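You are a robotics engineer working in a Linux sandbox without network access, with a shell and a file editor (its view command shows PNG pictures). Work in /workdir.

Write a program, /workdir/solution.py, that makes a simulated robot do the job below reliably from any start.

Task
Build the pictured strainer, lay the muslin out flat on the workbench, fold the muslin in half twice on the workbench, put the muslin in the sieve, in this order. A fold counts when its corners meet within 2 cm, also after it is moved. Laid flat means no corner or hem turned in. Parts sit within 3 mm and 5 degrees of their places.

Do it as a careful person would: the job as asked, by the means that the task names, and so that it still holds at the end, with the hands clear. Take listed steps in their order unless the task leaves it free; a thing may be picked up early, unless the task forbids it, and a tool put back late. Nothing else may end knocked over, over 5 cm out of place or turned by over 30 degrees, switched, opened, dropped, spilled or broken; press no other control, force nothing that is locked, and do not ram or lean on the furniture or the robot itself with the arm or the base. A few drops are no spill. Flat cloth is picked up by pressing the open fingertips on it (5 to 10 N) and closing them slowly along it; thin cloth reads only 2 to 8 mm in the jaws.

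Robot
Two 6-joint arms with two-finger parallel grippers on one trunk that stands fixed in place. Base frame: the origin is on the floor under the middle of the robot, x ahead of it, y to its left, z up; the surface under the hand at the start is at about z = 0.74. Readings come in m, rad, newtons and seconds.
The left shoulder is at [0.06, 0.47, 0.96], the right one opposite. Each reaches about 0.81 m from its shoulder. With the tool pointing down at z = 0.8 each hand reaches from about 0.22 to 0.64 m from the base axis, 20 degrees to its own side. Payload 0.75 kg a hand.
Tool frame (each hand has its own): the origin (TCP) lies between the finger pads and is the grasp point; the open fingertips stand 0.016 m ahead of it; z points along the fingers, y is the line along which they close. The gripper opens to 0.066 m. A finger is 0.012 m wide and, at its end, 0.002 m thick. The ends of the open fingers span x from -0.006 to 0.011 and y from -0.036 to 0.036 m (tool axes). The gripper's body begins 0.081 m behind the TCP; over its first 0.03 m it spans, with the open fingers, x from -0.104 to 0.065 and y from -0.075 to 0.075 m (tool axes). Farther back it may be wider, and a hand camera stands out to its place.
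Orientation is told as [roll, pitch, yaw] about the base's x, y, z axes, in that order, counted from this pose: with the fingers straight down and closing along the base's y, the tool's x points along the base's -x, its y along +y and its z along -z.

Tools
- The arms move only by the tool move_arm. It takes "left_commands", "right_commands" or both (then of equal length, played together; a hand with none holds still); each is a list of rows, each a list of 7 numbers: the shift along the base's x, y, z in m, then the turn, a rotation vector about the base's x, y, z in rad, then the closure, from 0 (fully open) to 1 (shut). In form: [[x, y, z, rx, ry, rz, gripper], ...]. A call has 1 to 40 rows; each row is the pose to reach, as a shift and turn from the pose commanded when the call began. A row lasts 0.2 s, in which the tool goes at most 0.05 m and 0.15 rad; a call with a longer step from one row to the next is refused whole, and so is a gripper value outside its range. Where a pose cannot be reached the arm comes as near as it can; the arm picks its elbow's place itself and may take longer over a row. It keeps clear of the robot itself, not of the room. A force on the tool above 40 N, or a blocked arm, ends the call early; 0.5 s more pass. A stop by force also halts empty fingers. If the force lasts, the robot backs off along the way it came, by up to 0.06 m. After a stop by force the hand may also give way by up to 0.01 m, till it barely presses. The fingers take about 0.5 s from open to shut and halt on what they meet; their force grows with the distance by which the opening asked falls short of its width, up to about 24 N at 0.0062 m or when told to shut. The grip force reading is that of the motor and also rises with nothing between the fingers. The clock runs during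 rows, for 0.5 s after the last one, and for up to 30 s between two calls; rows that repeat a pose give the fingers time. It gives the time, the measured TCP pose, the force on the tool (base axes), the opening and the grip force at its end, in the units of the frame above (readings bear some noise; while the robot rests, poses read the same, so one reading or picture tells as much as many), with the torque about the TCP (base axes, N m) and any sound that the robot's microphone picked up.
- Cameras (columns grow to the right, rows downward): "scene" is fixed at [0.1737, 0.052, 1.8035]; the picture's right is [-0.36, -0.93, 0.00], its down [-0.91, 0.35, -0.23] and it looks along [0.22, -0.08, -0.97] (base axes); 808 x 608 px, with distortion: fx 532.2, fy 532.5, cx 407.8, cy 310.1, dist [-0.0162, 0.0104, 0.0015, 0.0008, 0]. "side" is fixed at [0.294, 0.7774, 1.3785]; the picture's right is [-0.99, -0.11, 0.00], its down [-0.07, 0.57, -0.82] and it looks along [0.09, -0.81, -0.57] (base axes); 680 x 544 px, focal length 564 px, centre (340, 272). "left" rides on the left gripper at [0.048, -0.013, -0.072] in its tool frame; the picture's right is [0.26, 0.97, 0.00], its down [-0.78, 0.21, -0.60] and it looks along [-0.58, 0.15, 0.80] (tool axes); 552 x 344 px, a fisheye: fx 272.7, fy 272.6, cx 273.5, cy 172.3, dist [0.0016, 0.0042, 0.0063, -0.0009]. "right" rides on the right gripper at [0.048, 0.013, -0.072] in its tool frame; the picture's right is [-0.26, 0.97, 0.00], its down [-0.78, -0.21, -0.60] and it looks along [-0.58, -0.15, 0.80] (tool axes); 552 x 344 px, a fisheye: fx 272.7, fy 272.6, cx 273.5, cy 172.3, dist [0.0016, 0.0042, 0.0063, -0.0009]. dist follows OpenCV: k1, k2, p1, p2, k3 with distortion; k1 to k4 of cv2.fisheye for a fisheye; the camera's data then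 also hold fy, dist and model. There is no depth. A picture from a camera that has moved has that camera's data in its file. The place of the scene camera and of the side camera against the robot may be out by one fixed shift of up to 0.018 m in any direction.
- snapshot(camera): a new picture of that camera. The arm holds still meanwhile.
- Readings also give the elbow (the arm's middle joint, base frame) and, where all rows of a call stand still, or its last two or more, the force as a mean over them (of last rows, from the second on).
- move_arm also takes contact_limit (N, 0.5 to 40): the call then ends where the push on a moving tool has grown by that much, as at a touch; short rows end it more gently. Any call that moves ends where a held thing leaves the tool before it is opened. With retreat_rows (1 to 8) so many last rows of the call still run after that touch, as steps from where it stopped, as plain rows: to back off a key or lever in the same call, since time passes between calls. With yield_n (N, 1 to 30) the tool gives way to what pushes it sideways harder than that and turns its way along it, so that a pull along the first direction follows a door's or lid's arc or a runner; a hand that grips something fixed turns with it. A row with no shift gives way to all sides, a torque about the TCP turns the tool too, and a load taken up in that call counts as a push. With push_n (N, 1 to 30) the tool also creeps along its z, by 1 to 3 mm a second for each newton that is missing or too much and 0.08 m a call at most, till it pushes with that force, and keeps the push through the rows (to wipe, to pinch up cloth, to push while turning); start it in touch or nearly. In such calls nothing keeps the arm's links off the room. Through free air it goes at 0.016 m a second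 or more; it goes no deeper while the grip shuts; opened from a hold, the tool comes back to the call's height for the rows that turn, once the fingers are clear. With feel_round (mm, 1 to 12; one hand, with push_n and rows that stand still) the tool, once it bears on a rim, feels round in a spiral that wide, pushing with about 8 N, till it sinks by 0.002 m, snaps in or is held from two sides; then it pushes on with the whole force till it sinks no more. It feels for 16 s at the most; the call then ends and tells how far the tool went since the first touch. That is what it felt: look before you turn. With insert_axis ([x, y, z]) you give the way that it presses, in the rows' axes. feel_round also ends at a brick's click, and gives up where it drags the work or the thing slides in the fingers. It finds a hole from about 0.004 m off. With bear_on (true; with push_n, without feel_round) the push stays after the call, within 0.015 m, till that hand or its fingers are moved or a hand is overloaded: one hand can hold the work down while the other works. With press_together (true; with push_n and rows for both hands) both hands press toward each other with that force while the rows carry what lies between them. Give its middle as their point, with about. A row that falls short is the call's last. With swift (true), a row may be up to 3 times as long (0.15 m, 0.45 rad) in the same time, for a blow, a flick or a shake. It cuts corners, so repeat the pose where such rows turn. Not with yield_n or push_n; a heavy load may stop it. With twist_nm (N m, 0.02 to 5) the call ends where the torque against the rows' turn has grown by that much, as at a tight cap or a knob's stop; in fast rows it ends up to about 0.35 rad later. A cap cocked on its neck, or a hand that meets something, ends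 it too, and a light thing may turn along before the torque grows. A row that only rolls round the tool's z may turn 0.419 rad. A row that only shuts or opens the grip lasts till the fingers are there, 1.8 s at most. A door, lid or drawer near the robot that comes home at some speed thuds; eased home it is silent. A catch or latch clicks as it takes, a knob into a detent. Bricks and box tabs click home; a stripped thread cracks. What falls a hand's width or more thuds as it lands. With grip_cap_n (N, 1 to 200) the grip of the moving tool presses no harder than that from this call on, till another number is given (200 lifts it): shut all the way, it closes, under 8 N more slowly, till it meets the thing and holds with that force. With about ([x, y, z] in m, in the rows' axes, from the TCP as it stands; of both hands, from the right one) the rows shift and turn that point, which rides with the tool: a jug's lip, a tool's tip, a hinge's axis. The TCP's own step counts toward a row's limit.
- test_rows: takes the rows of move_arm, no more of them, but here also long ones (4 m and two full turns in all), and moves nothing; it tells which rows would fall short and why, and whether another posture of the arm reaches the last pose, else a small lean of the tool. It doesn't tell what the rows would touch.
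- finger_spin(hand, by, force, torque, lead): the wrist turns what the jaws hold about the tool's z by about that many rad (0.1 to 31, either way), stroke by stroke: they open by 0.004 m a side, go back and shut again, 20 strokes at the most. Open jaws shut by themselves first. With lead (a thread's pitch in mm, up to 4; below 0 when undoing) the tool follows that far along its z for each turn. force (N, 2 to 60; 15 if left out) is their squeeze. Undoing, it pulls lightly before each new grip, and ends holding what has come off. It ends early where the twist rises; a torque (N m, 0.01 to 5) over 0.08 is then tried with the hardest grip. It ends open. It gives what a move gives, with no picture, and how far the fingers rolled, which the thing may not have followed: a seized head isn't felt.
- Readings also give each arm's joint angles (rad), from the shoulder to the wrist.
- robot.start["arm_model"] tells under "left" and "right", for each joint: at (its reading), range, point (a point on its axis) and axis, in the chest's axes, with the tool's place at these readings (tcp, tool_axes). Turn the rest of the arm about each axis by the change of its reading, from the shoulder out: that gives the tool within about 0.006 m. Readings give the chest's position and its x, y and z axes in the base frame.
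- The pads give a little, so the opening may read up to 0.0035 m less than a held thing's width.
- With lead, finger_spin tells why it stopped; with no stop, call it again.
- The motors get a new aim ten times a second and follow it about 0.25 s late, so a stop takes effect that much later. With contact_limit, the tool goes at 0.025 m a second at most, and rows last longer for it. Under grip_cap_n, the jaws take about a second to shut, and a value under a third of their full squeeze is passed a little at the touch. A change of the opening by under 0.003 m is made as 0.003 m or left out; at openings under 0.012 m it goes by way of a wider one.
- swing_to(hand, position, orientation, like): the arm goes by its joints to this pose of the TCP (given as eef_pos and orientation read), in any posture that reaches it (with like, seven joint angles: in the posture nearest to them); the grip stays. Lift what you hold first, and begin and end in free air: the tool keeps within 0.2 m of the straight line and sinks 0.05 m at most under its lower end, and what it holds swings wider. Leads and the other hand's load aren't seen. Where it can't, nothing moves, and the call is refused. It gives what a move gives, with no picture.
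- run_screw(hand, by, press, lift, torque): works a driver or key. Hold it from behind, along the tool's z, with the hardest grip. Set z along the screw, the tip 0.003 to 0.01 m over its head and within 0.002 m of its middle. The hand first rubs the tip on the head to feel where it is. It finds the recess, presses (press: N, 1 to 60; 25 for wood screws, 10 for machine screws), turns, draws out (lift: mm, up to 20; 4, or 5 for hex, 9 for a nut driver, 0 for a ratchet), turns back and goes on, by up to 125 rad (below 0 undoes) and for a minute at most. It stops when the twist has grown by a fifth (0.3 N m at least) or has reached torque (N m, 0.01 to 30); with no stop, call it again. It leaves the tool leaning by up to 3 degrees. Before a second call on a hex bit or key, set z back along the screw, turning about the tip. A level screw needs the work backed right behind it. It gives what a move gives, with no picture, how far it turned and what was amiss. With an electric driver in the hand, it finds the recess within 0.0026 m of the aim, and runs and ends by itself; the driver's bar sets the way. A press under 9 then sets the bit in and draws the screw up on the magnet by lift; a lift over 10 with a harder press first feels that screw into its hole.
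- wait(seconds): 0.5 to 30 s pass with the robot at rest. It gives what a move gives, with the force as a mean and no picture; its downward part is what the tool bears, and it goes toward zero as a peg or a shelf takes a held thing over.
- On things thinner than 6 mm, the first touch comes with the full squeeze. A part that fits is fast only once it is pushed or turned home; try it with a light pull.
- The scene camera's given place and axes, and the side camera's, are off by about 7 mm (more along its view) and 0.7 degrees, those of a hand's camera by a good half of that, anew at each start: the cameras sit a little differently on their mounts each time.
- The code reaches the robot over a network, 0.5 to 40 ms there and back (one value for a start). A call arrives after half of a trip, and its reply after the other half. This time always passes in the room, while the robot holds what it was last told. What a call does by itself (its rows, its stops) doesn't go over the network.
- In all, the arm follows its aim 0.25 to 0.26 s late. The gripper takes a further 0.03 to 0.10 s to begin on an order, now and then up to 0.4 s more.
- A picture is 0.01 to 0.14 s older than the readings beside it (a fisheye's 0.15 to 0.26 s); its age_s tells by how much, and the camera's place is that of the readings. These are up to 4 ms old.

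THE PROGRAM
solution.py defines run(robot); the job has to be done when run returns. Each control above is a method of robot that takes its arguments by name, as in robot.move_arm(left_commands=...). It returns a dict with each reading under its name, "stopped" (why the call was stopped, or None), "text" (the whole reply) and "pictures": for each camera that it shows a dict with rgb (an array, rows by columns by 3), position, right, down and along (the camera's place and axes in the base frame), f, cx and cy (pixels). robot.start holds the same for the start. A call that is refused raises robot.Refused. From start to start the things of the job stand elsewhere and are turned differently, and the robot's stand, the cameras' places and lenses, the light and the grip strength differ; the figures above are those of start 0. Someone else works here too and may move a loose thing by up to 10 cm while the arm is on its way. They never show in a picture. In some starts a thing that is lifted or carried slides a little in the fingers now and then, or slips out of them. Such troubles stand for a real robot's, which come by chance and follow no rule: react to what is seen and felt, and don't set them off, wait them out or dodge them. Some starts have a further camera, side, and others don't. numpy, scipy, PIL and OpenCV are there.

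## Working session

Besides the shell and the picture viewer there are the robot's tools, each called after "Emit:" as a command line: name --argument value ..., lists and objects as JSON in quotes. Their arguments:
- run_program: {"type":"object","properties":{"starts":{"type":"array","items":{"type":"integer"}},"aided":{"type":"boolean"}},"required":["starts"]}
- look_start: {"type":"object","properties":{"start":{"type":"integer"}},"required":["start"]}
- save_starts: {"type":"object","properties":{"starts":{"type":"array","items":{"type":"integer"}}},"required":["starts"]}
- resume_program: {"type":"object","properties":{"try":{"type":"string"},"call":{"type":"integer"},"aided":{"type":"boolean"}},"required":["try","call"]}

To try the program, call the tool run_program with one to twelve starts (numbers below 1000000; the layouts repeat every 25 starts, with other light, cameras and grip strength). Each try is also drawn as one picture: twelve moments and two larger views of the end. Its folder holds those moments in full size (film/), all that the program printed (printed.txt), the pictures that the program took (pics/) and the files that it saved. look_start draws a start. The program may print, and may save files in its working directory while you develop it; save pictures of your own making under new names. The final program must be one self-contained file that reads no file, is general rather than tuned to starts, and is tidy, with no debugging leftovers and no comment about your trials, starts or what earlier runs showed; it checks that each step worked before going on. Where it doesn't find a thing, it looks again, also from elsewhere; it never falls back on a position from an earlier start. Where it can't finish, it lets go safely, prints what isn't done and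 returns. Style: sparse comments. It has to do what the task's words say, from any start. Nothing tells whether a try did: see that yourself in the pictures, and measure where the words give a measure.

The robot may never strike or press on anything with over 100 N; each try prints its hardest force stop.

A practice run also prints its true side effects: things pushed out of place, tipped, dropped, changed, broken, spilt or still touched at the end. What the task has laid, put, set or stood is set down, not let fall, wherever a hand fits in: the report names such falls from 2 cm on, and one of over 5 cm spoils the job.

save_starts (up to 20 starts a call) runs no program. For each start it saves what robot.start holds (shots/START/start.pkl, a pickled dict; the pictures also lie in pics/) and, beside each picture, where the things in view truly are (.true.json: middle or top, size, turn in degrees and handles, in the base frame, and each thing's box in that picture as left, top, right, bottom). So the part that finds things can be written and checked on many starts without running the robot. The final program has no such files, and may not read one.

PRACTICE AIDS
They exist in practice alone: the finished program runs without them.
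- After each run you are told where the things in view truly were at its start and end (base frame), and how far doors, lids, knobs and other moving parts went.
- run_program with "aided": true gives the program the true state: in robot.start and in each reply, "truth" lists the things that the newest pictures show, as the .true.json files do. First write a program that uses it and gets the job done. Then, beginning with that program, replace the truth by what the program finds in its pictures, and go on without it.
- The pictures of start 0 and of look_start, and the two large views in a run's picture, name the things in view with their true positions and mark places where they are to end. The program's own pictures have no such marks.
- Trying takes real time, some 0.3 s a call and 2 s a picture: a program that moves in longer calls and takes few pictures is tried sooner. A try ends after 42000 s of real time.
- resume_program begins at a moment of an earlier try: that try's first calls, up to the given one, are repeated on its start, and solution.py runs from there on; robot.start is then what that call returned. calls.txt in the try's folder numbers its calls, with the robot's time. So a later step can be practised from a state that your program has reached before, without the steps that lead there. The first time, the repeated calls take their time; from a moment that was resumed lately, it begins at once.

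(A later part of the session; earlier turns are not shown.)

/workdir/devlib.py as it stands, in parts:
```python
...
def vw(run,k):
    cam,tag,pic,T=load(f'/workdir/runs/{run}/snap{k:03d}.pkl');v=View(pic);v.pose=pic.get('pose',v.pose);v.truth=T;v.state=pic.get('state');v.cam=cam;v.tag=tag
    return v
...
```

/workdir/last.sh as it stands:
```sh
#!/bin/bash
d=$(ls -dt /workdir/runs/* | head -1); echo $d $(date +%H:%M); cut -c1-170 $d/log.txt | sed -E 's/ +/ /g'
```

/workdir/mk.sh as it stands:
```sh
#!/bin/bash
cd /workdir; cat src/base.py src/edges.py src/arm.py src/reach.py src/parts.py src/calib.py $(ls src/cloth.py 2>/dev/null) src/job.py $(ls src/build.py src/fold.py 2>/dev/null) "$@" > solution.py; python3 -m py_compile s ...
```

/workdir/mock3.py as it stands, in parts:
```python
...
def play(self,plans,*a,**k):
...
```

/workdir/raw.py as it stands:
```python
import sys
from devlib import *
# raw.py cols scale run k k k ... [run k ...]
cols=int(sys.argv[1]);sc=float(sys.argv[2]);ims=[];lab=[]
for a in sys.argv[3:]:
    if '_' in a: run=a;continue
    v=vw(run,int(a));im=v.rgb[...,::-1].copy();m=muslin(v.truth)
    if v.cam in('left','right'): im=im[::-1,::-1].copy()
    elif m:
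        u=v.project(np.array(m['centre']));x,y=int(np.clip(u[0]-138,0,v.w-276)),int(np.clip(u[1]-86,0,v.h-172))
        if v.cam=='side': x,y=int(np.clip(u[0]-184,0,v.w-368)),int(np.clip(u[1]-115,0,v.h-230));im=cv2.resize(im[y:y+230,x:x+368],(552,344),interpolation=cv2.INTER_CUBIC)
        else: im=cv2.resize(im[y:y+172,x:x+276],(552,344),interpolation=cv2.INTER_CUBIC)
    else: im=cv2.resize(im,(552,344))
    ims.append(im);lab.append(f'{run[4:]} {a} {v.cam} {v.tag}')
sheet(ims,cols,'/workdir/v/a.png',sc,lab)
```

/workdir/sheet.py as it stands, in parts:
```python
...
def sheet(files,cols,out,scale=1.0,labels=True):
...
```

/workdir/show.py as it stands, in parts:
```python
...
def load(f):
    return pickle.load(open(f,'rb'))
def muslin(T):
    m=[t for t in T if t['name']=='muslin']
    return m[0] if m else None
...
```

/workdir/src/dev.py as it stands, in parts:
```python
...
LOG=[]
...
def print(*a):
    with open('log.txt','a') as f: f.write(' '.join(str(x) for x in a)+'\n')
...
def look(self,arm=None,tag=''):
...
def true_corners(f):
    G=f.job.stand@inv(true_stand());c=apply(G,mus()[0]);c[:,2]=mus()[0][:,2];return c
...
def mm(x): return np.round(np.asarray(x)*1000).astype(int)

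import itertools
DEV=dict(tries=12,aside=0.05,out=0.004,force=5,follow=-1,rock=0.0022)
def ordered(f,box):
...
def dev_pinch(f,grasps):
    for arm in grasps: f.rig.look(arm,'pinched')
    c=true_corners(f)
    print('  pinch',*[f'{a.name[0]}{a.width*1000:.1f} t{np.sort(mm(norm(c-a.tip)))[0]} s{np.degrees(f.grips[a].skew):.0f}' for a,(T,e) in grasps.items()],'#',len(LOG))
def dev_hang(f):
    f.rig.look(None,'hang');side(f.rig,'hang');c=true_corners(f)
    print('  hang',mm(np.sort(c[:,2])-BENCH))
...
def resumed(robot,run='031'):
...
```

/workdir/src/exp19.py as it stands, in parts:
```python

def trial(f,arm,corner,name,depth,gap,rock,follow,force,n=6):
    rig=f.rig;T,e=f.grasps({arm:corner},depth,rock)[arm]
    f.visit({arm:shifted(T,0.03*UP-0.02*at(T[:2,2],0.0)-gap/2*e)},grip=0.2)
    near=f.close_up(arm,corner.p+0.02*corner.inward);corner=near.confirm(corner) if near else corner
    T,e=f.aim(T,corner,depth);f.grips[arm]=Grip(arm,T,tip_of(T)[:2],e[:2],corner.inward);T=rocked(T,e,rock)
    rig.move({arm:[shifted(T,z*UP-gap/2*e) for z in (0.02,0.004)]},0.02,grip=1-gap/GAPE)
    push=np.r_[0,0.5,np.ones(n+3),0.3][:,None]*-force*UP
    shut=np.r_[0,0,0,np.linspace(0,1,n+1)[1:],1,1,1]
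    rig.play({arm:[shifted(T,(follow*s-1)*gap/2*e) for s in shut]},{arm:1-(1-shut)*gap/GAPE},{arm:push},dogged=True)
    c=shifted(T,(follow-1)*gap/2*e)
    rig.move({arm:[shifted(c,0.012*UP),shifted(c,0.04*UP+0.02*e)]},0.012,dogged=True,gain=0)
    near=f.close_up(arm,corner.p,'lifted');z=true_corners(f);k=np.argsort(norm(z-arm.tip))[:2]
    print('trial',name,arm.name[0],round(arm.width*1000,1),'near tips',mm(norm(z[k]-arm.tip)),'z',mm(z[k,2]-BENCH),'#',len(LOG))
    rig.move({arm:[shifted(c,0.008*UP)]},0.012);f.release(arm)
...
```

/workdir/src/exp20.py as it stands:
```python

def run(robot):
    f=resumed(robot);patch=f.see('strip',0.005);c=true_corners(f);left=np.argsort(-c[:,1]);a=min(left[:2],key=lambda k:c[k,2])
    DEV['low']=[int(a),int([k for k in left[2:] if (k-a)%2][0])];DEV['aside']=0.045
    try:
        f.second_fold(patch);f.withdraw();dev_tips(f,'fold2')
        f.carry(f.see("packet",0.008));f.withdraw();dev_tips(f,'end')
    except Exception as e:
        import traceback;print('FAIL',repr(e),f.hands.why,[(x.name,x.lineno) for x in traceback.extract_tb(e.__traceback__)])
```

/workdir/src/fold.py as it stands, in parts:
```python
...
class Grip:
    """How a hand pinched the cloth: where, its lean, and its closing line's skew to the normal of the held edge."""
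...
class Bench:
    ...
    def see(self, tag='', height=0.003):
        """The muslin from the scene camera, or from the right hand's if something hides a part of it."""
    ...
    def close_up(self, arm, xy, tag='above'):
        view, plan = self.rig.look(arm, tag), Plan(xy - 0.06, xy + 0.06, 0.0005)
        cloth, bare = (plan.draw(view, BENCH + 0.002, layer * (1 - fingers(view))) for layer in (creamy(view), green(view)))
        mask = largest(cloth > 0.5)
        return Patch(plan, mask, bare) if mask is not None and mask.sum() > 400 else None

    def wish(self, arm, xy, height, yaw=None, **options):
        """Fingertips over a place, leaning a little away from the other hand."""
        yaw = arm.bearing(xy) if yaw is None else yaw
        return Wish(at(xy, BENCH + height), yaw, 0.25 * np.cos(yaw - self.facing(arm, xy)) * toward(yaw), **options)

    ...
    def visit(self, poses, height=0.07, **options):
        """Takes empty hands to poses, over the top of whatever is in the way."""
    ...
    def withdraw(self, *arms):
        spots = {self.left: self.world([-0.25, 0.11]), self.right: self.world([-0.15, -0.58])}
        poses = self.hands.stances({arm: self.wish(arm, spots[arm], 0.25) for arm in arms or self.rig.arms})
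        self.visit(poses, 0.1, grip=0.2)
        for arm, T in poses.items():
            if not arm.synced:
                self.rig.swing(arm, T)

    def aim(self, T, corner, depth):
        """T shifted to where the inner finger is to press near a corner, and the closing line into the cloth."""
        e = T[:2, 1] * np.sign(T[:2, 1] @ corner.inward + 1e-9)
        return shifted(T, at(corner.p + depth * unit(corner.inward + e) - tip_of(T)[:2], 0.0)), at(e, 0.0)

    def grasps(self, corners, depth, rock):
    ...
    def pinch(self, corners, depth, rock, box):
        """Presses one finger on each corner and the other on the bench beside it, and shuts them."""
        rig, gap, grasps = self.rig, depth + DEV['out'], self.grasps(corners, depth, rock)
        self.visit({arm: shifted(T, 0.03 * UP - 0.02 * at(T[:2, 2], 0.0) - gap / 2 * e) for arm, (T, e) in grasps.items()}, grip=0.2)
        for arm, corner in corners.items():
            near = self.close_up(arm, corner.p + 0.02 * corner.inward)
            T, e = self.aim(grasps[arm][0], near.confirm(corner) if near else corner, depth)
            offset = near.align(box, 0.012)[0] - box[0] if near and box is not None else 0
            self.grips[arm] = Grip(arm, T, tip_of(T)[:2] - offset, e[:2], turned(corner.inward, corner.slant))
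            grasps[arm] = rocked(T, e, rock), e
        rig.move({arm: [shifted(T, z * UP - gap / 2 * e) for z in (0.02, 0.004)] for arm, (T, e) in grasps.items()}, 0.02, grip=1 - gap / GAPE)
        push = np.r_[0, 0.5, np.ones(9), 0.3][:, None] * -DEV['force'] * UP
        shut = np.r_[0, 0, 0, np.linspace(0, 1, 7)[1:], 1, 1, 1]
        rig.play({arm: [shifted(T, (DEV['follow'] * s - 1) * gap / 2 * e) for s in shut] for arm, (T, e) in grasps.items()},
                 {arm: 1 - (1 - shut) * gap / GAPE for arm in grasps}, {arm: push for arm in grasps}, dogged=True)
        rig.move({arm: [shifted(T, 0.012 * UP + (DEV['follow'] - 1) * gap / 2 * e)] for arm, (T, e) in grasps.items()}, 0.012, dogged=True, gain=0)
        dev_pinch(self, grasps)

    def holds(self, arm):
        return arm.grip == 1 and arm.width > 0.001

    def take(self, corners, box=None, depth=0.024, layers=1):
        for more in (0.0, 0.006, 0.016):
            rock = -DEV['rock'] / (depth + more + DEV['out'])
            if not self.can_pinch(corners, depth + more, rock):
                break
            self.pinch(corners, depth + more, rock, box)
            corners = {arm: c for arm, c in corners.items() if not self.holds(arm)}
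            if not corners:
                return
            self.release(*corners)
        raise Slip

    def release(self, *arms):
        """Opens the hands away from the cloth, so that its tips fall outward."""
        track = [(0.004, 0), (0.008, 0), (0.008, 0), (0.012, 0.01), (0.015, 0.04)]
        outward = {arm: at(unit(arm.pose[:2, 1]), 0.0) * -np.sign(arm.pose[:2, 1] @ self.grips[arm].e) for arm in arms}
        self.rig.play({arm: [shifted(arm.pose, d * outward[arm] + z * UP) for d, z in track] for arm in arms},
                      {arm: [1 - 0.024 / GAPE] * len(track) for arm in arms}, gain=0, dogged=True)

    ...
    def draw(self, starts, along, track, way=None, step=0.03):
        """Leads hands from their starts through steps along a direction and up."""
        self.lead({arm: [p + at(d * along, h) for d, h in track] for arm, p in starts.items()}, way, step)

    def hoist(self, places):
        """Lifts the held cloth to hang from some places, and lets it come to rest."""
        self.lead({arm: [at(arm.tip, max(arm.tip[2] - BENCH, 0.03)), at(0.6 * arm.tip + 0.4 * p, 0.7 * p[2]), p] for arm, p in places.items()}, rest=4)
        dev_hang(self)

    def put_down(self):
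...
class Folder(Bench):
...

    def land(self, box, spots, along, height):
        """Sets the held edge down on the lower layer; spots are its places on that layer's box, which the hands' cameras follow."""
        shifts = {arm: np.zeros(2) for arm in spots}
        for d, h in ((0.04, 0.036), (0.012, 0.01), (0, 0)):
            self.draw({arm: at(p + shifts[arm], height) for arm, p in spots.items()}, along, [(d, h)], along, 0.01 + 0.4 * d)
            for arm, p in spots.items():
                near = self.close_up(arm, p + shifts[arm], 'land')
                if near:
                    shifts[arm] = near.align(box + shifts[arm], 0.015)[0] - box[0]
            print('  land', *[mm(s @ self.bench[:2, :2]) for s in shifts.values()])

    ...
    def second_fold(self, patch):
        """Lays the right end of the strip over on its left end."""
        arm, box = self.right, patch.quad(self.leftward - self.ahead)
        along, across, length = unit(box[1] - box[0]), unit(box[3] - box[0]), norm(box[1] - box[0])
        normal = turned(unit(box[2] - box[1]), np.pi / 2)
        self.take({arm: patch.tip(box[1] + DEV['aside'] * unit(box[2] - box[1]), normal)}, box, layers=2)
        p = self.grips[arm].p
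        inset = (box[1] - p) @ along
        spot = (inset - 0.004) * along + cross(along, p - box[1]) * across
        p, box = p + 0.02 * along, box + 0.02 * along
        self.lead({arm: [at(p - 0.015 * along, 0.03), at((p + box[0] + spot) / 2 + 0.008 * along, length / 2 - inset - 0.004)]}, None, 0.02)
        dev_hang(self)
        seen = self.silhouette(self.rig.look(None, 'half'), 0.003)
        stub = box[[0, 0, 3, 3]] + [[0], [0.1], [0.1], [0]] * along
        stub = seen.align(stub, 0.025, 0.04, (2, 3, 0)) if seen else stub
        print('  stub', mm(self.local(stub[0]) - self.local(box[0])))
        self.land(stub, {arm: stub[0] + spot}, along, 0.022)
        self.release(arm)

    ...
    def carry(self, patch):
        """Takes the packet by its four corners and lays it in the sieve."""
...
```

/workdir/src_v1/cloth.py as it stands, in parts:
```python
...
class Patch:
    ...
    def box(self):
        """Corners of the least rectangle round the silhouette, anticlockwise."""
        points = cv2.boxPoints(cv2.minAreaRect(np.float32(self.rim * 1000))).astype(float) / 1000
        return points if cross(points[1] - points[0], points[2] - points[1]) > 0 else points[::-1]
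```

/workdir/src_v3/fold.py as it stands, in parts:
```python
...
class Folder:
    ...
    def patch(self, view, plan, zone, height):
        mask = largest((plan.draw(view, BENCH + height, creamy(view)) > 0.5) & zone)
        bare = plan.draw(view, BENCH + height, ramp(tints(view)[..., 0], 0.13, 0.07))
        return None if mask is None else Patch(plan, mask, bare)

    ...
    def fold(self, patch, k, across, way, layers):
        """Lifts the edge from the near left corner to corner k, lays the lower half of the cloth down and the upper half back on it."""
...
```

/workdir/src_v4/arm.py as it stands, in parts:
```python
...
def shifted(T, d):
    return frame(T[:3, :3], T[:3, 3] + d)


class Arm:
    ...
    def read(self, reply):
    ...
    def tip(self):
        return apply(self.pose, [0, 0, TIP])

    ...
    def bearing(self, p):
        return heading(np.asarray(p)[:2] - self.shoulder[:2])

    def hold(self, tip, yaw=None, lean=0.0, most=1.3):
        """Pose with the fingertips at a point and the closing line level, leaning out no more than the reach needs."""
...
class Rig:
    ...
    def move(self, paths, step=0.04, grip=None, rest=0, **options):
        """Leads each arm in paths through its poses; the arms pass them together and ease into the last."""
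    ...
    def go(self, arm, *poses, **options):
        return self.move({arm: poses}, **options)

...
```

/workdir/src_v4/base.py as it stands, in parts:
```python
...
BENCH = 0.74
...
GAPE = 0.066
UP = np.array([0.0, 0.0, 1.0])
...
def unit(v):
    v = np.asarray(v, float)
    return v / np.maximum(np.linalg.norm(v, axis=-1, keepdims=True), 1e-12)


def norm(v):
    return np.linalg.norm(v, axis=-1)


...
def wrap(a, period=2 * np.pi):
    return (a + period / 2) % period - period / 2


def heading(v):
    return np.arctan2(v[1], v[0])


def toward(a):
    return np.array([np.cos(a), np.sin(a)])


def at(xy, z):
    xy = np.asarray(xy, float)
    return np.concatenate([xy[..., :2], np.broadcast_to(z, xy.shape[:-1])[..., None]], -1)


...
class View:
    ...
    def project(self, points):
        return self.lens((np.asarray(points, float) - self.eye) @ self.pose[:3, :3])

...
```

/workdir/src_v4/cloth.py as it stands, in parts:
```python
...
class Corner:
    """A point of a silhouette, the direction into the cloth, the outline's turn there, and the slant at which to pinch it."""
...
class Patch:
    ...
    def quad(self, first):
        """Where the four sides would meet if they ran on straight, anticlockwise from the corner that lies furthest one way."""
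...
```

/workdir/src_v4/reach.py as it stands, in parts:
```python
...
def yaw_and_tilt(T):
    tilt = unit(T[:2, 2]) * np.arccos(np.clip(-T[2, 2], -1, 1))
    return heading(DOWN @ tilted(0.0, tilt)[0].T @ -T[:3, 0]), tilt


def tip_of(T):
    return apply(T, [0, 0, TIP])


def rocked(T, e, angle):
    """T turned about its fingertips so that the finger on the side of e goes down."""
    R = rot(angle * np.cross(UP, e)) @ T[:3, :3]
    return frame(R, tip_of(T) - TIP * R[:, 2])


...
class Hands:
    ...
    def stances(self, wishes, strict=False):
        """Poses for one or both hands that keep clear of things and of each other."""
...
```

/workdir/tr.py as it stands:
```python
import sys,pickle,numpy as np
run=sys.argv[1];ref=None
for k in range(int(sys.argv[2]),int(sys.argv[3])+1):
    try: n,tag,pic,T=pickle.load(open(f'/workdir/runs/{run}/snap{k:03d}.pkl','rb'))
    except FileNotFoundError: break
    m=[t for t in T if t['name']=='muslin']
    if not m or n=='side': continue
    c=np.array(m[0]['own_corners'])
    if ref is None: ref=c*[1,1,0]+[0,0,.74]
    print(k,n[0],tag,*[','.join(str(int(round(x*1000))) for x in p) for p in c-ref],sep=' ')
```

```bash
cd /workdir; grep -h STOP runs/031_start{2,7}/log.txt | head -8; sed -n 325,335p runs/031_start5/calls.txt; python3 tr.py 031_start5 109 114; python3 tr.py 031_start7 125 129; python3 tr.py 031_start20 135 137;  python3 tr.py 031_start5 145 149
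```

```text
   STOP 338.3 pinch<take<take_edge<first_f in row 9 (right hand): the force on the tool
   STOP 382.3 pinch<take<second_fold<cloth in row 6 (right hand): the force on the tool
   STOP 406.3 pinch<take<carry<cloth<_run_ in row 5 (left hand): the force on the tool 
   STOP 293.9 pinch<take<take_edge<relay<f in row 2 (right hand): the held thing left t
   STOP 389.2 pinch<take<take_edge<first_f in row 5 (right hand): the force on the tool
   STOP 428.2 pinch<take<second_fold<cloth in row 7 (right hand): the force on the tool
   STOP 436.6 pinch<take<second_fold<cloth in row 8 (right hand): the force on the tool
325 421.2 s snapshot
326 423.6 s move_arm
327 423.7 s snapshot
328 425.0 s move_arm
329 428.5 s move_arm
330 429.4 s move_arm
331 429.4 s snapshot
332 431.8 s move_arm
333 431.8 s snapshot
334 431.8 s snapshot
335 433.6 s move_arm
109 l above 0,0,2 0,0,1 0,0,2 0,0,4
110 r above 0,0,2 0,0,1 0,0,2 0,0,4
111 l pinched -11,11,1 -10,0,1 -4,4,2 23,0,7
112 r pinched -11,11,1 -10,0,1 -4,4,2 23,0,7
113 r above -11,11,1 -10,0,1 -4,4,2 23,0,7
114 r pinched 23,13,16 -21,-6,1 -2,3,1 24,1,7
125 s strip 0,0,1 0,0,1 0,0,7 0,0,11
126 r above 0,0,1 0,0,1 0,0,7 0,0,11
127 r pinched -4,8,4 -1,-5,1 -1,-5,7 6,18,24
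128 r above -6,5,1 -1,-5,1 -1,-5,7 -2,9,14
129 r pinched -13,27,11 2,-9,1 1,-8,7 2,36,28
135 s strainer 0,0,20 0,0,1 0,0,8 0,0,2
136 l above 0,0,20 0,0,1 0,0,8 0,0,2
137 l pinched 5,-20,21 1,1,1 20,-20,13 12,-5,8
145 s strainer 0,0,5 0,0,1 0,0,1 0,0,5
146 l above 0,0,5 0,0,1 0,0,1 0,0,5
147 l pinched 8,-2,5 -1,3,1 9,-6,1 7,-5,4
148 l above 5,0,8 -1,3,1 3,-1,1 2,-2,6
149 l pinched 17,-23,18 -3,4,1 11,-9,1 27,-26,6
```

```bash
cd /workdir; python3 - <<'E'
s=open('src/fold.py').read()
a=s.index("        rig.move({arm: [shifted(T, z * UP - gap / 2 * e) for z in (0.02, 0.004)]");b=s.index("        dev_pinch(self, grasps)")
s=s[:a]+'''        shut = np.r_[0, 0, 0, np.linspace(0, 1, 7)[1:], 1, 1, 1]
        rocks = np.maximum(rock * (1 - 0.5 * shut) / np.maximum(1 - shut, 0.4), -0.45)
        rocks = np.minimum.accumulate(rocks)
        poses = {arm: [shifted(rocked(T, e, r), g / 2 * (e - r * UP) - gap * e) for r, g in zip(rocks, gap * (1 - shut))] for arm, (T, e) in grasps.items()}
        rig.move({arm: [shifted(way[0], z * UP) for z in (0.02, 0.004)] for arm, way in poses.items()}, 0.02, grip=1 - gap / GAPE)
        for arm in poses: rig.look(arm, 'low')
        push = np.r_[0, 0.5, np.ones(9), 0.3][:, None] * -DEV['force'] * UP
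        rig.play(poses, {arm: 1 - (1 - shut) * gap / GAPE for arm in grasps}, {arm: push for arm in grasps}, dogged=True)
        rig.move({arm: [shifted(way[-1], 0.012 * UP)] for arm, way in poses.items()}, 0.012, dogged=True, gain=0)
'''+s[b:]
s=s.replace("grasps[arm] = rocked(T, e, rock), e","grasps[arm] = T, e")
s=s.replace("rock = -DEV['rock'] / (depth + more + DEV['out'])","rock = -DEV['rock'][layers] / (depth + more + DEV['out'])")
s=s.replace("box, layers=2)","box, DEV['depth2'], layers=2)")
a=s.index("        p, box = p + 0.02 * along");b=s.index("        dev_hang(self)\n        seen = self.sil")
s=s[:a]+'''        p, box = arm.tip[:2], box + 0.014 * along
        self.draw({arm: at(p, 0.0)}, -along, DEV['track'], along, 0.015)
'''+s[b:]
s=s.replace("def land(self, box, spots, along, height):","def land(self, box, spots, along, height, track=((0.04, 0.036), (0.012, 0.01), (0, 0))):").replace("for d, h in ((0.04, 0.036), (0.012, 0.01), (0, 0)):","for d, h in track:")
s=s.replace("self.land(stub, {arm: stub[0] + spot}, along, 0.022)","self.land(stub, {arm: stub[0] + spot}, along, 0.02, ((0.04, 0.01), (0.012, 0.004), (0, 0)))")
open('src/fold.py','w').write(s)
d=open('src/dev.py').read()
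d=d.replace("force=5,follow=-1,rock=0.0022)","force=7,rock={1:.0025,2:.004,4:.007},depth2=.018,track=[(.012,.028),(.05,.048),(.1,.042),(.14,.032)])")
d+='''def measure(f,xy):
    arm=f.right;T=f.hands.stances({arm:f.wish(arm,xy,0.0)})[arm];f.visit({arm:shifted(T,0.03*UP)},grip=0.9);f.rig.go(arm,shifted(T,0.008*UP),step=0.015);z=[]
    for n in (5,15):
        f.rig.play({arm:[T]*3},forces={arm:[-0.7*n*UP,-n*UP,-n*UP]},dogged=True);z.append(round((arm.tip[2]-BENCH)*1000,1))
    f.rig.go(arm,shifted(T,0.03*UP),step=0.015,gain=0);return [float(x) for x in z]
'''
open('src/dev.py','w').write(d)
e=open('src/exp20.py').read()
e=e.replace("DEV['aside']=0.045","DEV['aside']=0.064")
e=e.replace("        f.carry(","        p=f.see('packet',0.008).middle;print('z',*[measure(f,p-d*f.leftward) for d in (0.09,0.02,0.09)]);f.withdraw()\n        f.carry(")
e=e.replace("        f.second_fold(patch)","        print('z',*[measure(f,patch.middle-d*f.leftward) for d in (0.15,0.10,0.15)])\n        f.second_fold(patch)")
open('src/exp20.py','w').write(e)
E
./mk.sh src/dev.py src/exp20.py; cat mock3.py | head -40
```

```text
# kinematic test of the cloth pipeline on all layouts with synthetic silhouettes
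import sys,os,pickle,glob,json,time,numpy as np
src=open('/workdir/mock.py').read();P=print
exec(open('/workdir/solution.py').read().replace('def run(robot)','def run_(robot)'))
exec(src[src.index('class Mock'):src.index('robot=Mock()')])
os.makedirs('/tmp/mock_start0',exist_ok=True);os.chdir('/tmp/mock_start0')
for name in [k for k in list(globals()) if k.startswith('dev_')]: globals()[name]=lambda *a,**k:None
Rig.look=lambda *a,**k:None
Bench.close_up=lambda *a,**k:None
def poly(f,pts):
    m=np.zeros(f.plan.shape,np.uint8);cv2.fillPoly(m,[np.int32(f.plan.cell(f.home+np.array(pts)@[-f.leftward,f.ahead]))],1);return Patch(f.plan,m>0,1.0-m)
def rect(f,a,b): return poly(f,[[0,0],[a,0],[a,b],[0,b]])
REC=[]
_send=Rig.play
def play(self,plans,*a,**k):
    fr=sys._getframe(1)
    while fr.f_code.co_name in('move','go','travel','lead'): fr=fr.f_back
    who=fr.f_code.co_name+('<'+fr.f_back.f_code.co_name if fr.f_code.co_name in('visit','draw','hoist') else '')
    N=len(next(iter(plans.values())));out={}
    for i in range(N):
        Ts=[plans[x][i] if x in plans else x.pose for x in self.arms];g=hand_gaps(Ts[0][None],Ts[1][None])[0,0]
        if g<.004: out['gap']=min(out.get('gap',(9,)),(round(g*1000),i,N))
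        for x,T in zip(self.arms,Ts):
            if x not in plans: continue
            X,_,Z=apply(T,HAND_CORNERS[8:]).T;q=x.ik(T)
            for key,v in (('obs',gap_to(T,OBS)),('stand',np.maximum(X-.172,Z-.89).min()),('bench',Z.min()-BENCH+.004)):
                if v<0: out[x.name[0]+key]=min(out.get(x.name[0]+key,(9,)),(round(v*1000),i,N))
            for j in np.flatnonzero((q<LOW-.02)|(q>HIGH+.03)): out[x.name[0]+'q%d'%j]=(i,N)
            if i and abs(wrap(q[3]-x.ik(plans[x][i-1])[3],np.pi))>.6: out[x.name[0]+'sing']=(i,N)
    if out: REC.append(who+' '+' '.join(k+str(v).replace(' ','') for k,v in out.items()))
    return _send(self,plans,*a,**k)
def stage(name,fn):
    REC.clear()
    try: fn();r=''
    except (Failure,Slip) as e:
        import traceback;r=repr(e)[:7]+'@'+traceback.extract_tb(e.__traceback__)[-2].name
    if r or REC: P(f'\n  {name}:{r}',' | '.join(REC),end='')
for n in map(int,sys.argv[1:]):
    robot=Mock();job=Job(robot);T={t['name']:t for t in json.load(open(f'/workdir/shots/{n}/pics/000_scene.true.json'))['things']};S=T['drip stand']
    job.stand=level([*S['centre'][:2],wrap(np.radians(S['yaw']),np.pi/2)],BOARD);job.board=job.stand@BOARD_FROM_STAND;job.rig.scene_pose=View(robot.start['pictures']['scene']).pose
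```

Emit:
resume_program --try "031_start5" --call 323 --aided true

```text
start 5: the program ran to its end; ended at 527 s after 90 calls; force stops 0; side effects: none; picture: runs/035_start5/film.png
truly, at the start (base frame, m): bamboo leg middle [0.338, 0.324, 0.81], turned 89.0 degrees; bamboo leg middle [0.336, 0.264, 0.81], turned 89.0 degrees; bamboo leg middle [0.335, 0.204, 0.81], turned 89.0 degrees; bamboo leg middle [0.334, 0.144, 0.81], turned 89.0 degrees; sieve middle [0.551, 0.4, 0.772], turned 178.0 degrees; muslin middle [0.461, -0.12, 0.76], its own corners [[0.552, -0.113, 0.741], [0.5, -0.052, 0.741], [0.399, -0.062, 0.741], [0.477, -0.2, 0.741]], 21% lying open; workbench top [0.599, -0.096, 0.74], turned 89.0 degrees; sieve top [0.551, 0.4, 0.772], turned -2.0 degrees; drip stand middle [0.495, 0.171, 0.771], turned -91.0 degrees; parts board middle [0.462, 0.292, 0.75], turned -91.0 degrees; basket middle [0.374, -0.462, 0.765], turned -91.0 degrees
truly, at the end (base frame, m): bamboo leg middle [0.58, 0.261, 0.816], turned 114.0 degrees; bamboo leg middle [0.401, 0.088, 0.816], turned 51.0 degrees; bamboo leg middle [0.404, 0.264, 0.816], turned 108.0 degrees; sieve middle [0.491, 0.174, 0.883], turned 179.0 degrees; muslin middle [0.505, 0.07, 0.844], its own corners [[0.455, 0.07, 0.812], [0.525, -0.01, 0.741], [0.44, 0.055, 0.816], [0.524, 0.198, 0.894]], 24% lying open; workbench top [0.599, -0.096, 0.74], turned 89.0 degrees; sieve top [0.491, 0.174, 0.883], turned 89.0 degrees; basket middle [0.374, -0.462, 0.765], turned -91.0 degrees; parts board middle [0.462, 0.292, 0.75], turned -91.0 degrees; steel platter middle [0.549, -0.465, 0.752], turned -91.0 degrees; drip stand middle [0.491, 0.174, 0.771], turned -91.0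 degrees; small balance middle [0.482, -0.679, 0.772], turned -91.0 degrees; yellow key middle [0.403, -0.727, 0.773], slid to -0.0 (shut 0.0, open 0.002)
truly, parts that move: yellow key slides from 0 (shut) to 2 (open) mm: -0 at the start, -0 to -0 on the way, -0 at the end
```

```bash
cd /workdir; ./last.sh; python3 tr.py 035_start5 3 22;  python3 raw.py 4 0.7 035_start5 4 5 8 9 11 12 16 17 18 19 20 21
```

```text
/workdir/runs/035_start5 01:07
strainer 0.56 [-3 1] 1
z [-1.8, -1.8] [-0.0, -0.1] [-2.0, -1.7]
 pinch r0.7 t38 s0 # 5
 pinch r1.6 t39 s0 # 8
 hang [ 1 8 9 26]
 stub [ 0 -14]
 land [ 0 -1]
 land [0 6]
 land [0 8]
FOLD2 470 [ 15 -15] [7 2] [ 22 -18] [ -9 -208] z [ 1 11 14 1] gap 211 211 # 15
z [-0.1, -0.0] [0.8, 0.6] [-0.2, -0.2]
strainer 0.58 [-3 1] 1
 pinch l0.7 t7 s0 # 21
 pinch l1.4 t8 s0 # 24
 carry left [-0.7 -0.7]
 hang [ 1 104 108 366]
END 526 [ -48 -120] [ 80 145] [15 15] [ 87 -63] z [ 76 154 72 1] gap 208 258 # 27
3 r above 0,0,6 0,0,7 0,0,1 0,0,10
4 r low 0,0,6 0,0,7 0,0,1 0,0,10
5 r pinched 13,-16,1 4,-12,9 1,-11,1 1,-13,12
6 r above 12,-16,1 3,-12,9 1,-12,1 2,-13,12
7 r low 12,-16,1 3,-12,9 1,-12,1 2,-13,12
8 r pinched 13,-32,1 6,-25,9 2,-25,1 -1,-35,8
9 s hang 17,117,26 10,-26,9 2,-25,1 -1,-35,8
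11 s half 17,117,26 10,-26,9 2,-25,1 -1,-35,8
12 r land 21,193,22 -7,30,6 2,-25,1 -1,-35,9
13 r land 25,219,21 -10,37,1 2,-22,1 8,-22,11
14 r land 28,236,20 -5,51,1 2,-10,1 9,-8,11
15 s fold2 30,239,14 -3,48,1 2,-10,1 9,-8,11
16 s packet 30,239,14 -3,48,1 2,-10,1 9,-8,11
17 s packet 32,237,12 -2,44,1 2,-10,1 9,-8,11
18 s strainer 32,237,12 -2,44,1 2,-10,1 9,-8,11
19 l above 32,237,12 -2,44,1 2,-10,1 9,-8,11
20 l low 33,236,9 -2,44,1 2,-9,1 9,-8,10
21 l pinched 24,243,11 -3,46,1 -1,-6,1 2,-1,12
22 l above 24,242,11 -3,46,1 -1,-6,1 1,0,11
```

View /workdir/v/a.png

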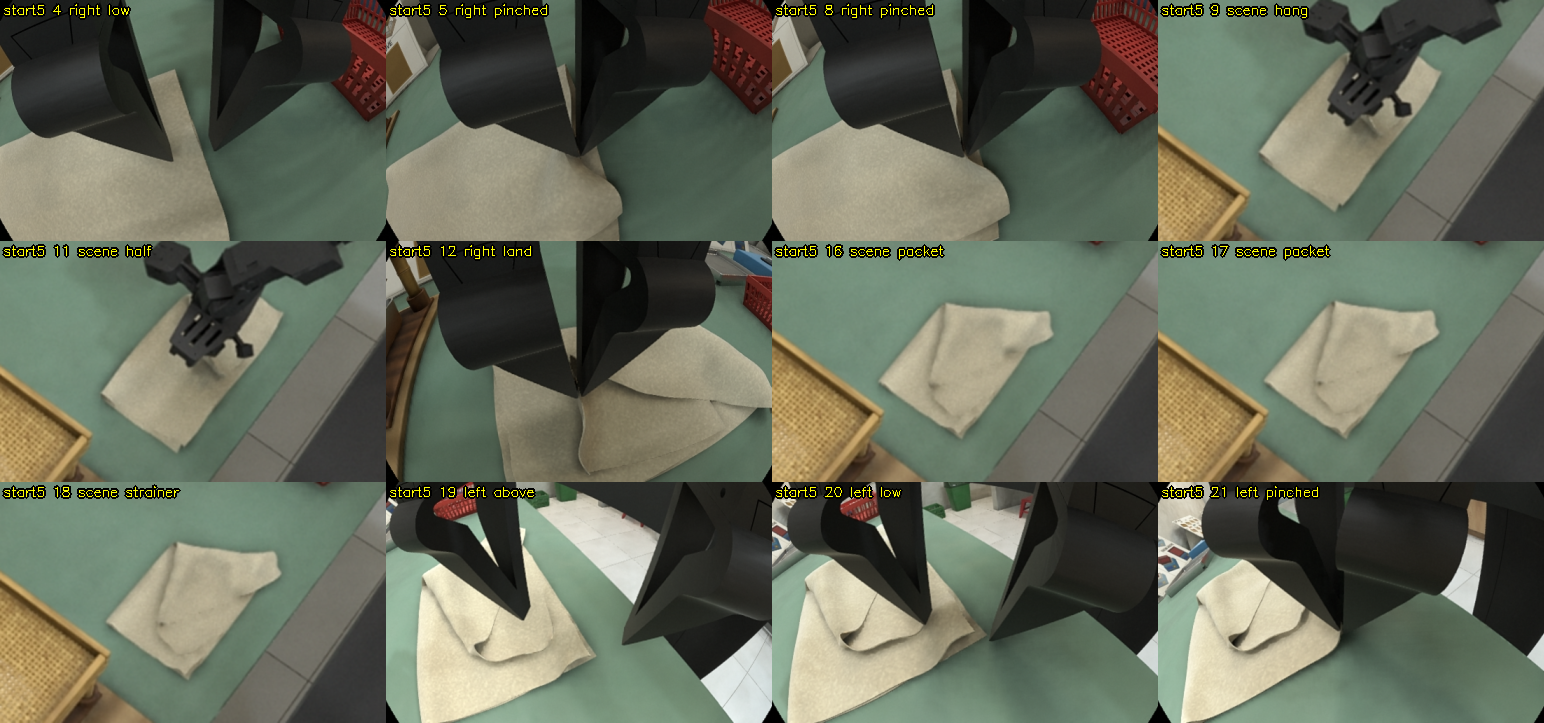

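```bash
cd /workdir
python3 - <<'E'
s=open('src/exp19.py').read()
s=s[:s.index("def trial")]+'''def trial(f,arm,corner,name,depth,gap,rock,follow,force,lean=0.0,n=6):
    rig=f.rig;rock=-rock/gap;facing=arm.bearing(corner.p);yaw=facing+wrap(heading(corner.inward)-np.pi/2-facing,np.pi)
    T,e=f.aim(arm.hold(at(corner.p,BENCH),yaw,lean),corner,depth)
    f.visit({arm:shifted(T,0.03*UP-0.012*at(toward(yaw),0.0)-gap/2*e)},grip=0.2)
    near=f.close_up(arm,corner.p);corner=near.tip(corner.p,corner.inward)
    T,e=f.aim(T,corner,depth);f.grips[arm]=Grip(arm,T,tip_of(T)[:2],e[:2],corner.inward);T=rocked(T,e,rock)
    rig.move({arm:[shifted(T,z*UP-gap/2*e) for z in (0.02,0.004)]},0.02,grip=1-gap/GAPE)
    push=np.r_[0,0.5,np.ones(n+3),0.3][:,None]*-force*UP
    shut=np.r_[0,0,0,np.linspace(0,1,n+1)[1:],1,1,1];c0=true_corners(f)
    for part in (slice(0,6),slice(6,None)):
        rig.play({arm:[shifted(T,(follow*s-1)*gap/2*e) for s in shut[part]]},{arm:1-(1-shut[part])*gap/GAPE},{arm:push[part]},dogged=True)
        if part.start==0: rig.look(arm,'mid')
    c=shifted(T,(follow-1)*gap/2*e)
    rig.move({arm:[shifted(c,0.012*UP),shifted(c,0.03*UP+0.015*e)]},0.012,dogged=True,gain=0)
    near=f.close_up(arm,corner.p,'lifted');z=true_corners(f);k=np.argsort(norm(z-arm.tip))
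    print('trial',name,round(float(norm(yaw_and_tilt(T)[1])),2),round(arm.width*1000,1),'z',mm(z[k[:2],2]-BENCH),'far moved',mm((c0-z)[k[2:]]@e),'#',len(LOG))
    rig.move({arm:[shifted(c,0.008*UP)]},0.012);f.release(arm)
def run(robot):
    f=resumed(robot);patch=f.see('strip',0.005);box=patch.quad(f.leftward-f.ahead)
    along,across=unit(box[1]-box[0]),unit(box[3]-box[0]);c0=true_corners(f)[:,:2].mean(0)
    places=[(box[1]+0.03*across,-along,'C1',.02,.024,.001,-1,7),(box[0]+0.03*across,along,'C0',.02,.024,0,-1,7),(box[1]+0.075*across,-along,'C3',.02,.024,.003,-1,7),
            (box[0]+0.075*across,along,'S',.02,.024,.0015,0,5),(box[0]+0.19*along,across,'A50',.056,.05,0,0,9),(box[0]+0.13*along,across,'A24',.028,.024,0,0,9),(box[0]+0.07*along,across,'C1',.02,.024,.001,-1,7)]
    for p,inward,*design in places:
        try: trial(f,f.right,Corner(p+true_corners(f)[:,:2].mean(0)-c0,inward),*design)
        except Failure as e: print('FAIL',design,e)
    f.withdraw();f.see('strip')
'''
open('src/exp19.py','w').write(s)
E
./mk.sh src/dev.py src/exp19.py
cat > tags.py <<'E'
import sys,glob
from devlib import *
# tags.py cols scale run tag,tag [zoom]
cols=int(sys.argv[1]);sc=float(sys.argv[2]);tags=sys.argv[4].split(',');ims=[];lab=[];zoom=len(sys.argv)>5
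for run in sys.argv[3].split(','):
  for k in range(1,len(glob.glob(f'/workdir/runs/{run}/snap*.pkl'))+1):
    cam,tag,_,_=pickle.load(open(f'/workdir/runs/{run}/snap{k:03d}.pkl','rb'))
    if not any(t in cam+':'+tag for t in tags): continue
    v=vw(run,k);im=v.rgb[...,::-1].copy();m=muslin(v.truth)
    if v.cam in('left','right'):
        im=im[::-1,::-1].copy()
        if zoom: im=cv2.resize(im[150:322,138:414],(552,344),interpolation=cv2.INTER_CUBIC)
    elif m:
        u=v.project(np.array(m['centre']));w,h=(368,230) if v.cam=='side' else (184,115) if zoom else (276,172)
        x,y=int(np.clip(u[0]-w/2,0,v.w-w)),int(np.clip(u[1]-h/2,0,v.h-h));im=cv2.resize(im[y:y+h,x:x+w],(552,344),interpolation=cv2.INTER_CUBIC)
    else: im=cv2.resize(im,(552,344))
    ims.append(im);lab.append(f'{run[9:]} {k} {v.cam} {v.tag}')
sheet(ims,cols,'/workdir/v/a.png',sc,lab)
E
```

```text
(no output)
```

Emit:
resume_program --try "031_start5" --call 323 --aided true

```text
start 5: the program ran to its end; ended at 520 s after 78 calls; force stops 0; side effects: none; picture: runs/036_start5/film.png
truly, at the start (base frame, m): bamboo leg middle [0.338, 0.324, 0.81], turned 89.0 degrees; bamboo leg middle [0.336, 0.264, 0.81], turned 89.0 degrees; bamboo leg middle [0.335, 0.204, 0.81], turned 89.0 degrees; bamboo leg middle [0.334, 0.144, 0.81], turned 89.0 degrees; sieve middle [0.551, 0.4, 0.772], turned 178.0 degrees; muslin middle [0.461, -0.12, 0.76], its own corners [[0.552, -0.113, 0.741], [0.5, -0.052, 0.741], [0.399, -0.062, 0.741], [0.477, -0.2, 0.741]], 21% lying open; workbench top [0.599, -0.096, 0.74], turned 89.0 degrees; sieve top [0.551, 0.4, 0.772], turned -2.0 degrees; drip stand middle [0.495, 0.171, 0.771], turned -91.0 degrees; parts board middle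 [0.462, 0.292, 0.75], turned -91.0 degrees; basket middle [0.374, -0.462, 0.765], turned -91.0 degrees
truly, at the end (base frame, m): bamboo leg middle [0.58, 0.261, 0.816], turned 114.0 degrees; bamboo leg middle [0.401, 0.088, 0.816], turned 51.0 degrees; bamboo leg middle [0.404, 0.264, 0.816], turned 108.0 degrees; sieve middle [0.491, 0.174, 0.883], turned 179.0 degrees; muslin middle [0.34, -0.174, 0.743], its own corners [[0.277, -0.275, 0.744], [0.268, -0.286, 0.748], [0.28, -0.038, 0.741], [0.278, -0.042, 0.747]], 48% lying open; workbench top [0.599, -0.096, 0.74], turned 89.0 degrees; sieve top [0.491, 0.174, 0.883], turned 89.0 degrees; basket middle [0.374, -0.462, 0.765], turned -91.0 degrees; parts board middle [0.462, 0.292, 0.75], turned -91.0 degrees; steel platter middle [0.549, -0.465, 0.752], turned -91.0 degrees; drip stand middle [0.491, 0.174, 0.771], turned -91.0 degrees; small balance middle [0.482, -0.679, 0.772], turned -91.0 degrees; yellow key middle [0.403, -0.727, 0.773], slid to -0.0 (shut 0.0, open 0.002)
truly, parts that move: yellow key slides from 0 (shut) to 2 (open) mm: -0 at the start, -0 to -0 on the way, -0 at the end
```

```bash
cd /workdir; ./last.sh; python3 tags.py 4 0.65 036_start5 mid,lifted,strip z
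```

```text
/workdir/runs/036_start5 01:20
strainer 0.56 [-3 1] 1
trial C1 0.04 1.4 z [41 12] far moved [21 16] # 5
 STOP 441.7 trial<_run_code<_run_module_ in row 6 (right hand): the held thing left t
trial C0 0.0 0.0 z [8 1] far moved [5 5] # 8
trial C3 0.13 1.6 z [50 29] far moved [19 19] # 11
trial S 0.06 1.8 z [29 1] far moved [7 8] # 14
trial A50 0.0 2.0 z [7 8] far moved [9 7] # 17
 STOP 494.3 trial<_run_code<_run_module_ in row 6 (right hand): the held thing left t
 STOP 502.4 trial<_run_code<_run_module_ in row 4 (right hand): the held thing left t
trial A24 0.0 0.0 z [8 1] far moved [1 1] # 20
 STOP 509.5 trial<_run_code<_run_module_ in row 6 (right hand): the held thing left t
trial C1 0.04 1.8 z [28 1] far moved [3 0] # 23
```

View /workdir/v/a.png

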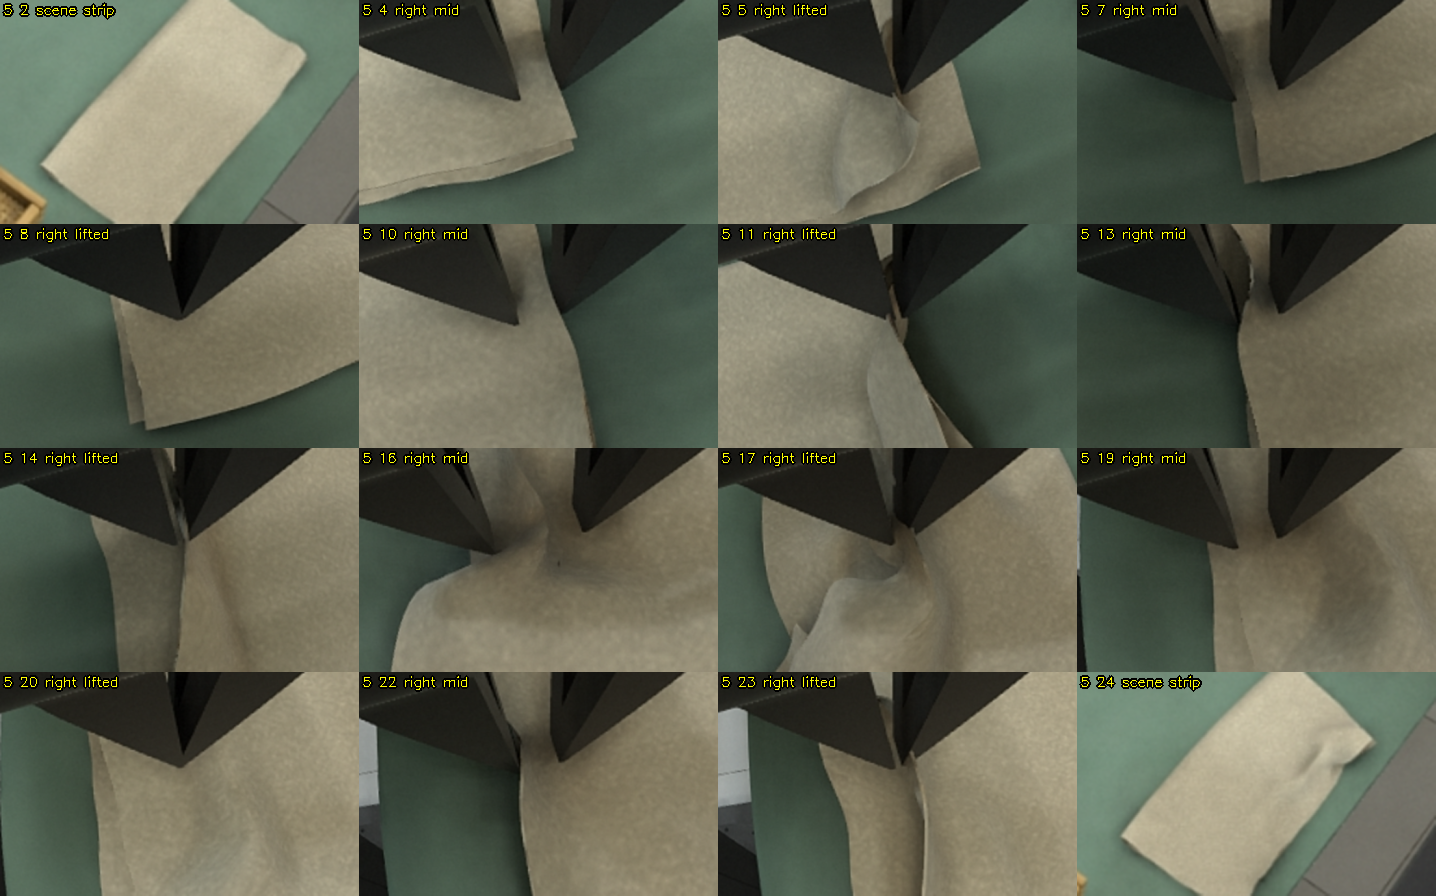

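```bash
cd /workdir; python3 - <<'E'
s=open('src/exp19.py').read()
s=s.replace("for part in (slice(0,6),slice(6,None)):","for part in (slice(None),):")
s=s.replace("near=f.close_up(arm,corner.p);corner=near.tip(corner.p,corner.inward)","near=f.close_up(arm,corner.p);corner=near.tip(corner.p,corner.inward) if name[0]!='K' else corner;n=int(gap/.004)")
s=s.replace("shifted(c,0.03*UP+0.015*e)","shifted(c,0.03*UP+0.015*e if name[0]=='C' else 0.075*UP)")
a=s.index("    places=[");b=s.index("    for p,inward,*design")
s=s[:a]+'''    places=[(box[0]+0.07*across,along,'C3',.02,.024,.003,-1,7),(box[0]+0.03*across,along,'C36',.032,.036,.0045,-1,7),(box[0]+0.14*along,across,'C30',.026,.030,.0038,-1,12),
            (box[1]-0.014*along,across,'K50',.066,.05,0,0,9),(box[0]+0.04*across,along,'A64',.08,.064,0,0,9)]
'''+s[b:]
s=s.replace("Corner(p+true_corners(f)[:,:2].mean(0)-c0,inward)","Corner(p+(true_corners(f)[:,:2]-c0)[np.argsort(norm(c0-p))[:2]].mean(0),inward)").replace("c0=true_corners(f)[:,:2].mean(0)","c0=true_corners(f)[:,:2]")
open('src/exp19.py','w').write(s)
E
./mk.sh src/dev.py src/exp19.py
```

```text
(no output)
```

Emit:
resume_program --try "031_start5" --call 323 --aided true

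```text
start 5: the program ran to its end; ended at 502 s after 47 calls; force stops 0; side effects: none; picture: runs/037_start5/film.png
truly, at the start (base frame, m): bamboo leg middle [0.338, 0.324, 0.81], turned 89.0 degrees; bamboo leg middle [0.336, 0.264, 0.81], turned 89.0 degrees; bamboo leg middle [0.335, 0.204, 0.81], turned 89.0 degrees; bamboo leg middle [0.334, 0.144, 0.81], turned 89.0 degrees; sieve middle [0.551, 0.4, 0.772], turned 178.0 degrees; muslin middle [0.461, -0.12, 0.76], its own corners [[0.552, -0.113, 0.741], [0.5, -0.052, 0.741], [0.399, -0.062, 0.741], [0.477, -0.2, 0.741]], 21% lying open; workbench top [0.599, -0.096, 0.74], turned 89.0 degrees; sieve top [0.551, 0.4, 0.772], turned -2.0 degrees; drip stand middle [0.495, 0.171, 0.771], turned -91.0 degrees; parts board middle [0.462, 0.292, 0.75], turned -91.0 degrees; basket middle [0.374, -0.462, 0.765], turned -91.0 degrees
truly, at the end (base frame, m): bamboo leg middle [0.586, 0.265, 0.817], turned 112.0 degrees; bamboo leg middle [0.399, 0.099, 0.817], turned 49.0 degrees; bamboo leg middle [0.408, 0.274, 0.817], turned 108.0 degrees; sieve middle [0.497, 0.182, 0.893], turned 177.0 degrees; muslin middle [0.342, -0.104, 0.747], its own corners [[0.295, -0.215, 0.742], [0.268, -0.211, 0.754], [0.316, -0.007, 0.741], [0.294, -0.014, 0.741]], 40% lying open; workbench top [0.599, -0.096, 0.74], turned 89.0 degrees; sieve top [0.497, 0.182, 0.893], turned 87.0 degrees; basket middle [0.374, -0.462, 0.765], turned -91.0 degrees; parts board middle [0.462, 0.292, 0.75], turned -91.0 degrees; steel platter middle [0.549, -0.465, 0.752], turned -91.0 degrees; drip stand middle [0.492, 0.182, 0.771], turned -93.0 degrees; small balance middle [0.482, -0.679, 0.772], turned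 -91.0 degrees; yellow key middle [0.403, -0.727, 0.773], slid to -0.0 (shut 0.0, open 0.002)
truly, parts that move: yellow key slides from 0 (shut) to 2 (open) mm: -0 at the start, -0 to -0 on the way, -0 at the end
```

```bash
cd /workdir; ./last.sh; python3 tags.py 4 0.65 037_start5 lifted,strip z
```

```text
/workdir/runs/037_start5 01:31
strainer 0.56 [-3 1] 1
trial C3 0.13 1.6 z [35 1] far moved [10 11] # 4
trial C36 0.13 1.8 z [42 1] far moved [11 8] # 6
trial C30 0.13 1.6 z [4 9] far moved [12 15] # 8
trial K50 0.0 2.2 z [37 10] far moved [ 4 -3] # 10
trial A64 0.0 2.7 z [55 79] far moved [43 41] # 12
```

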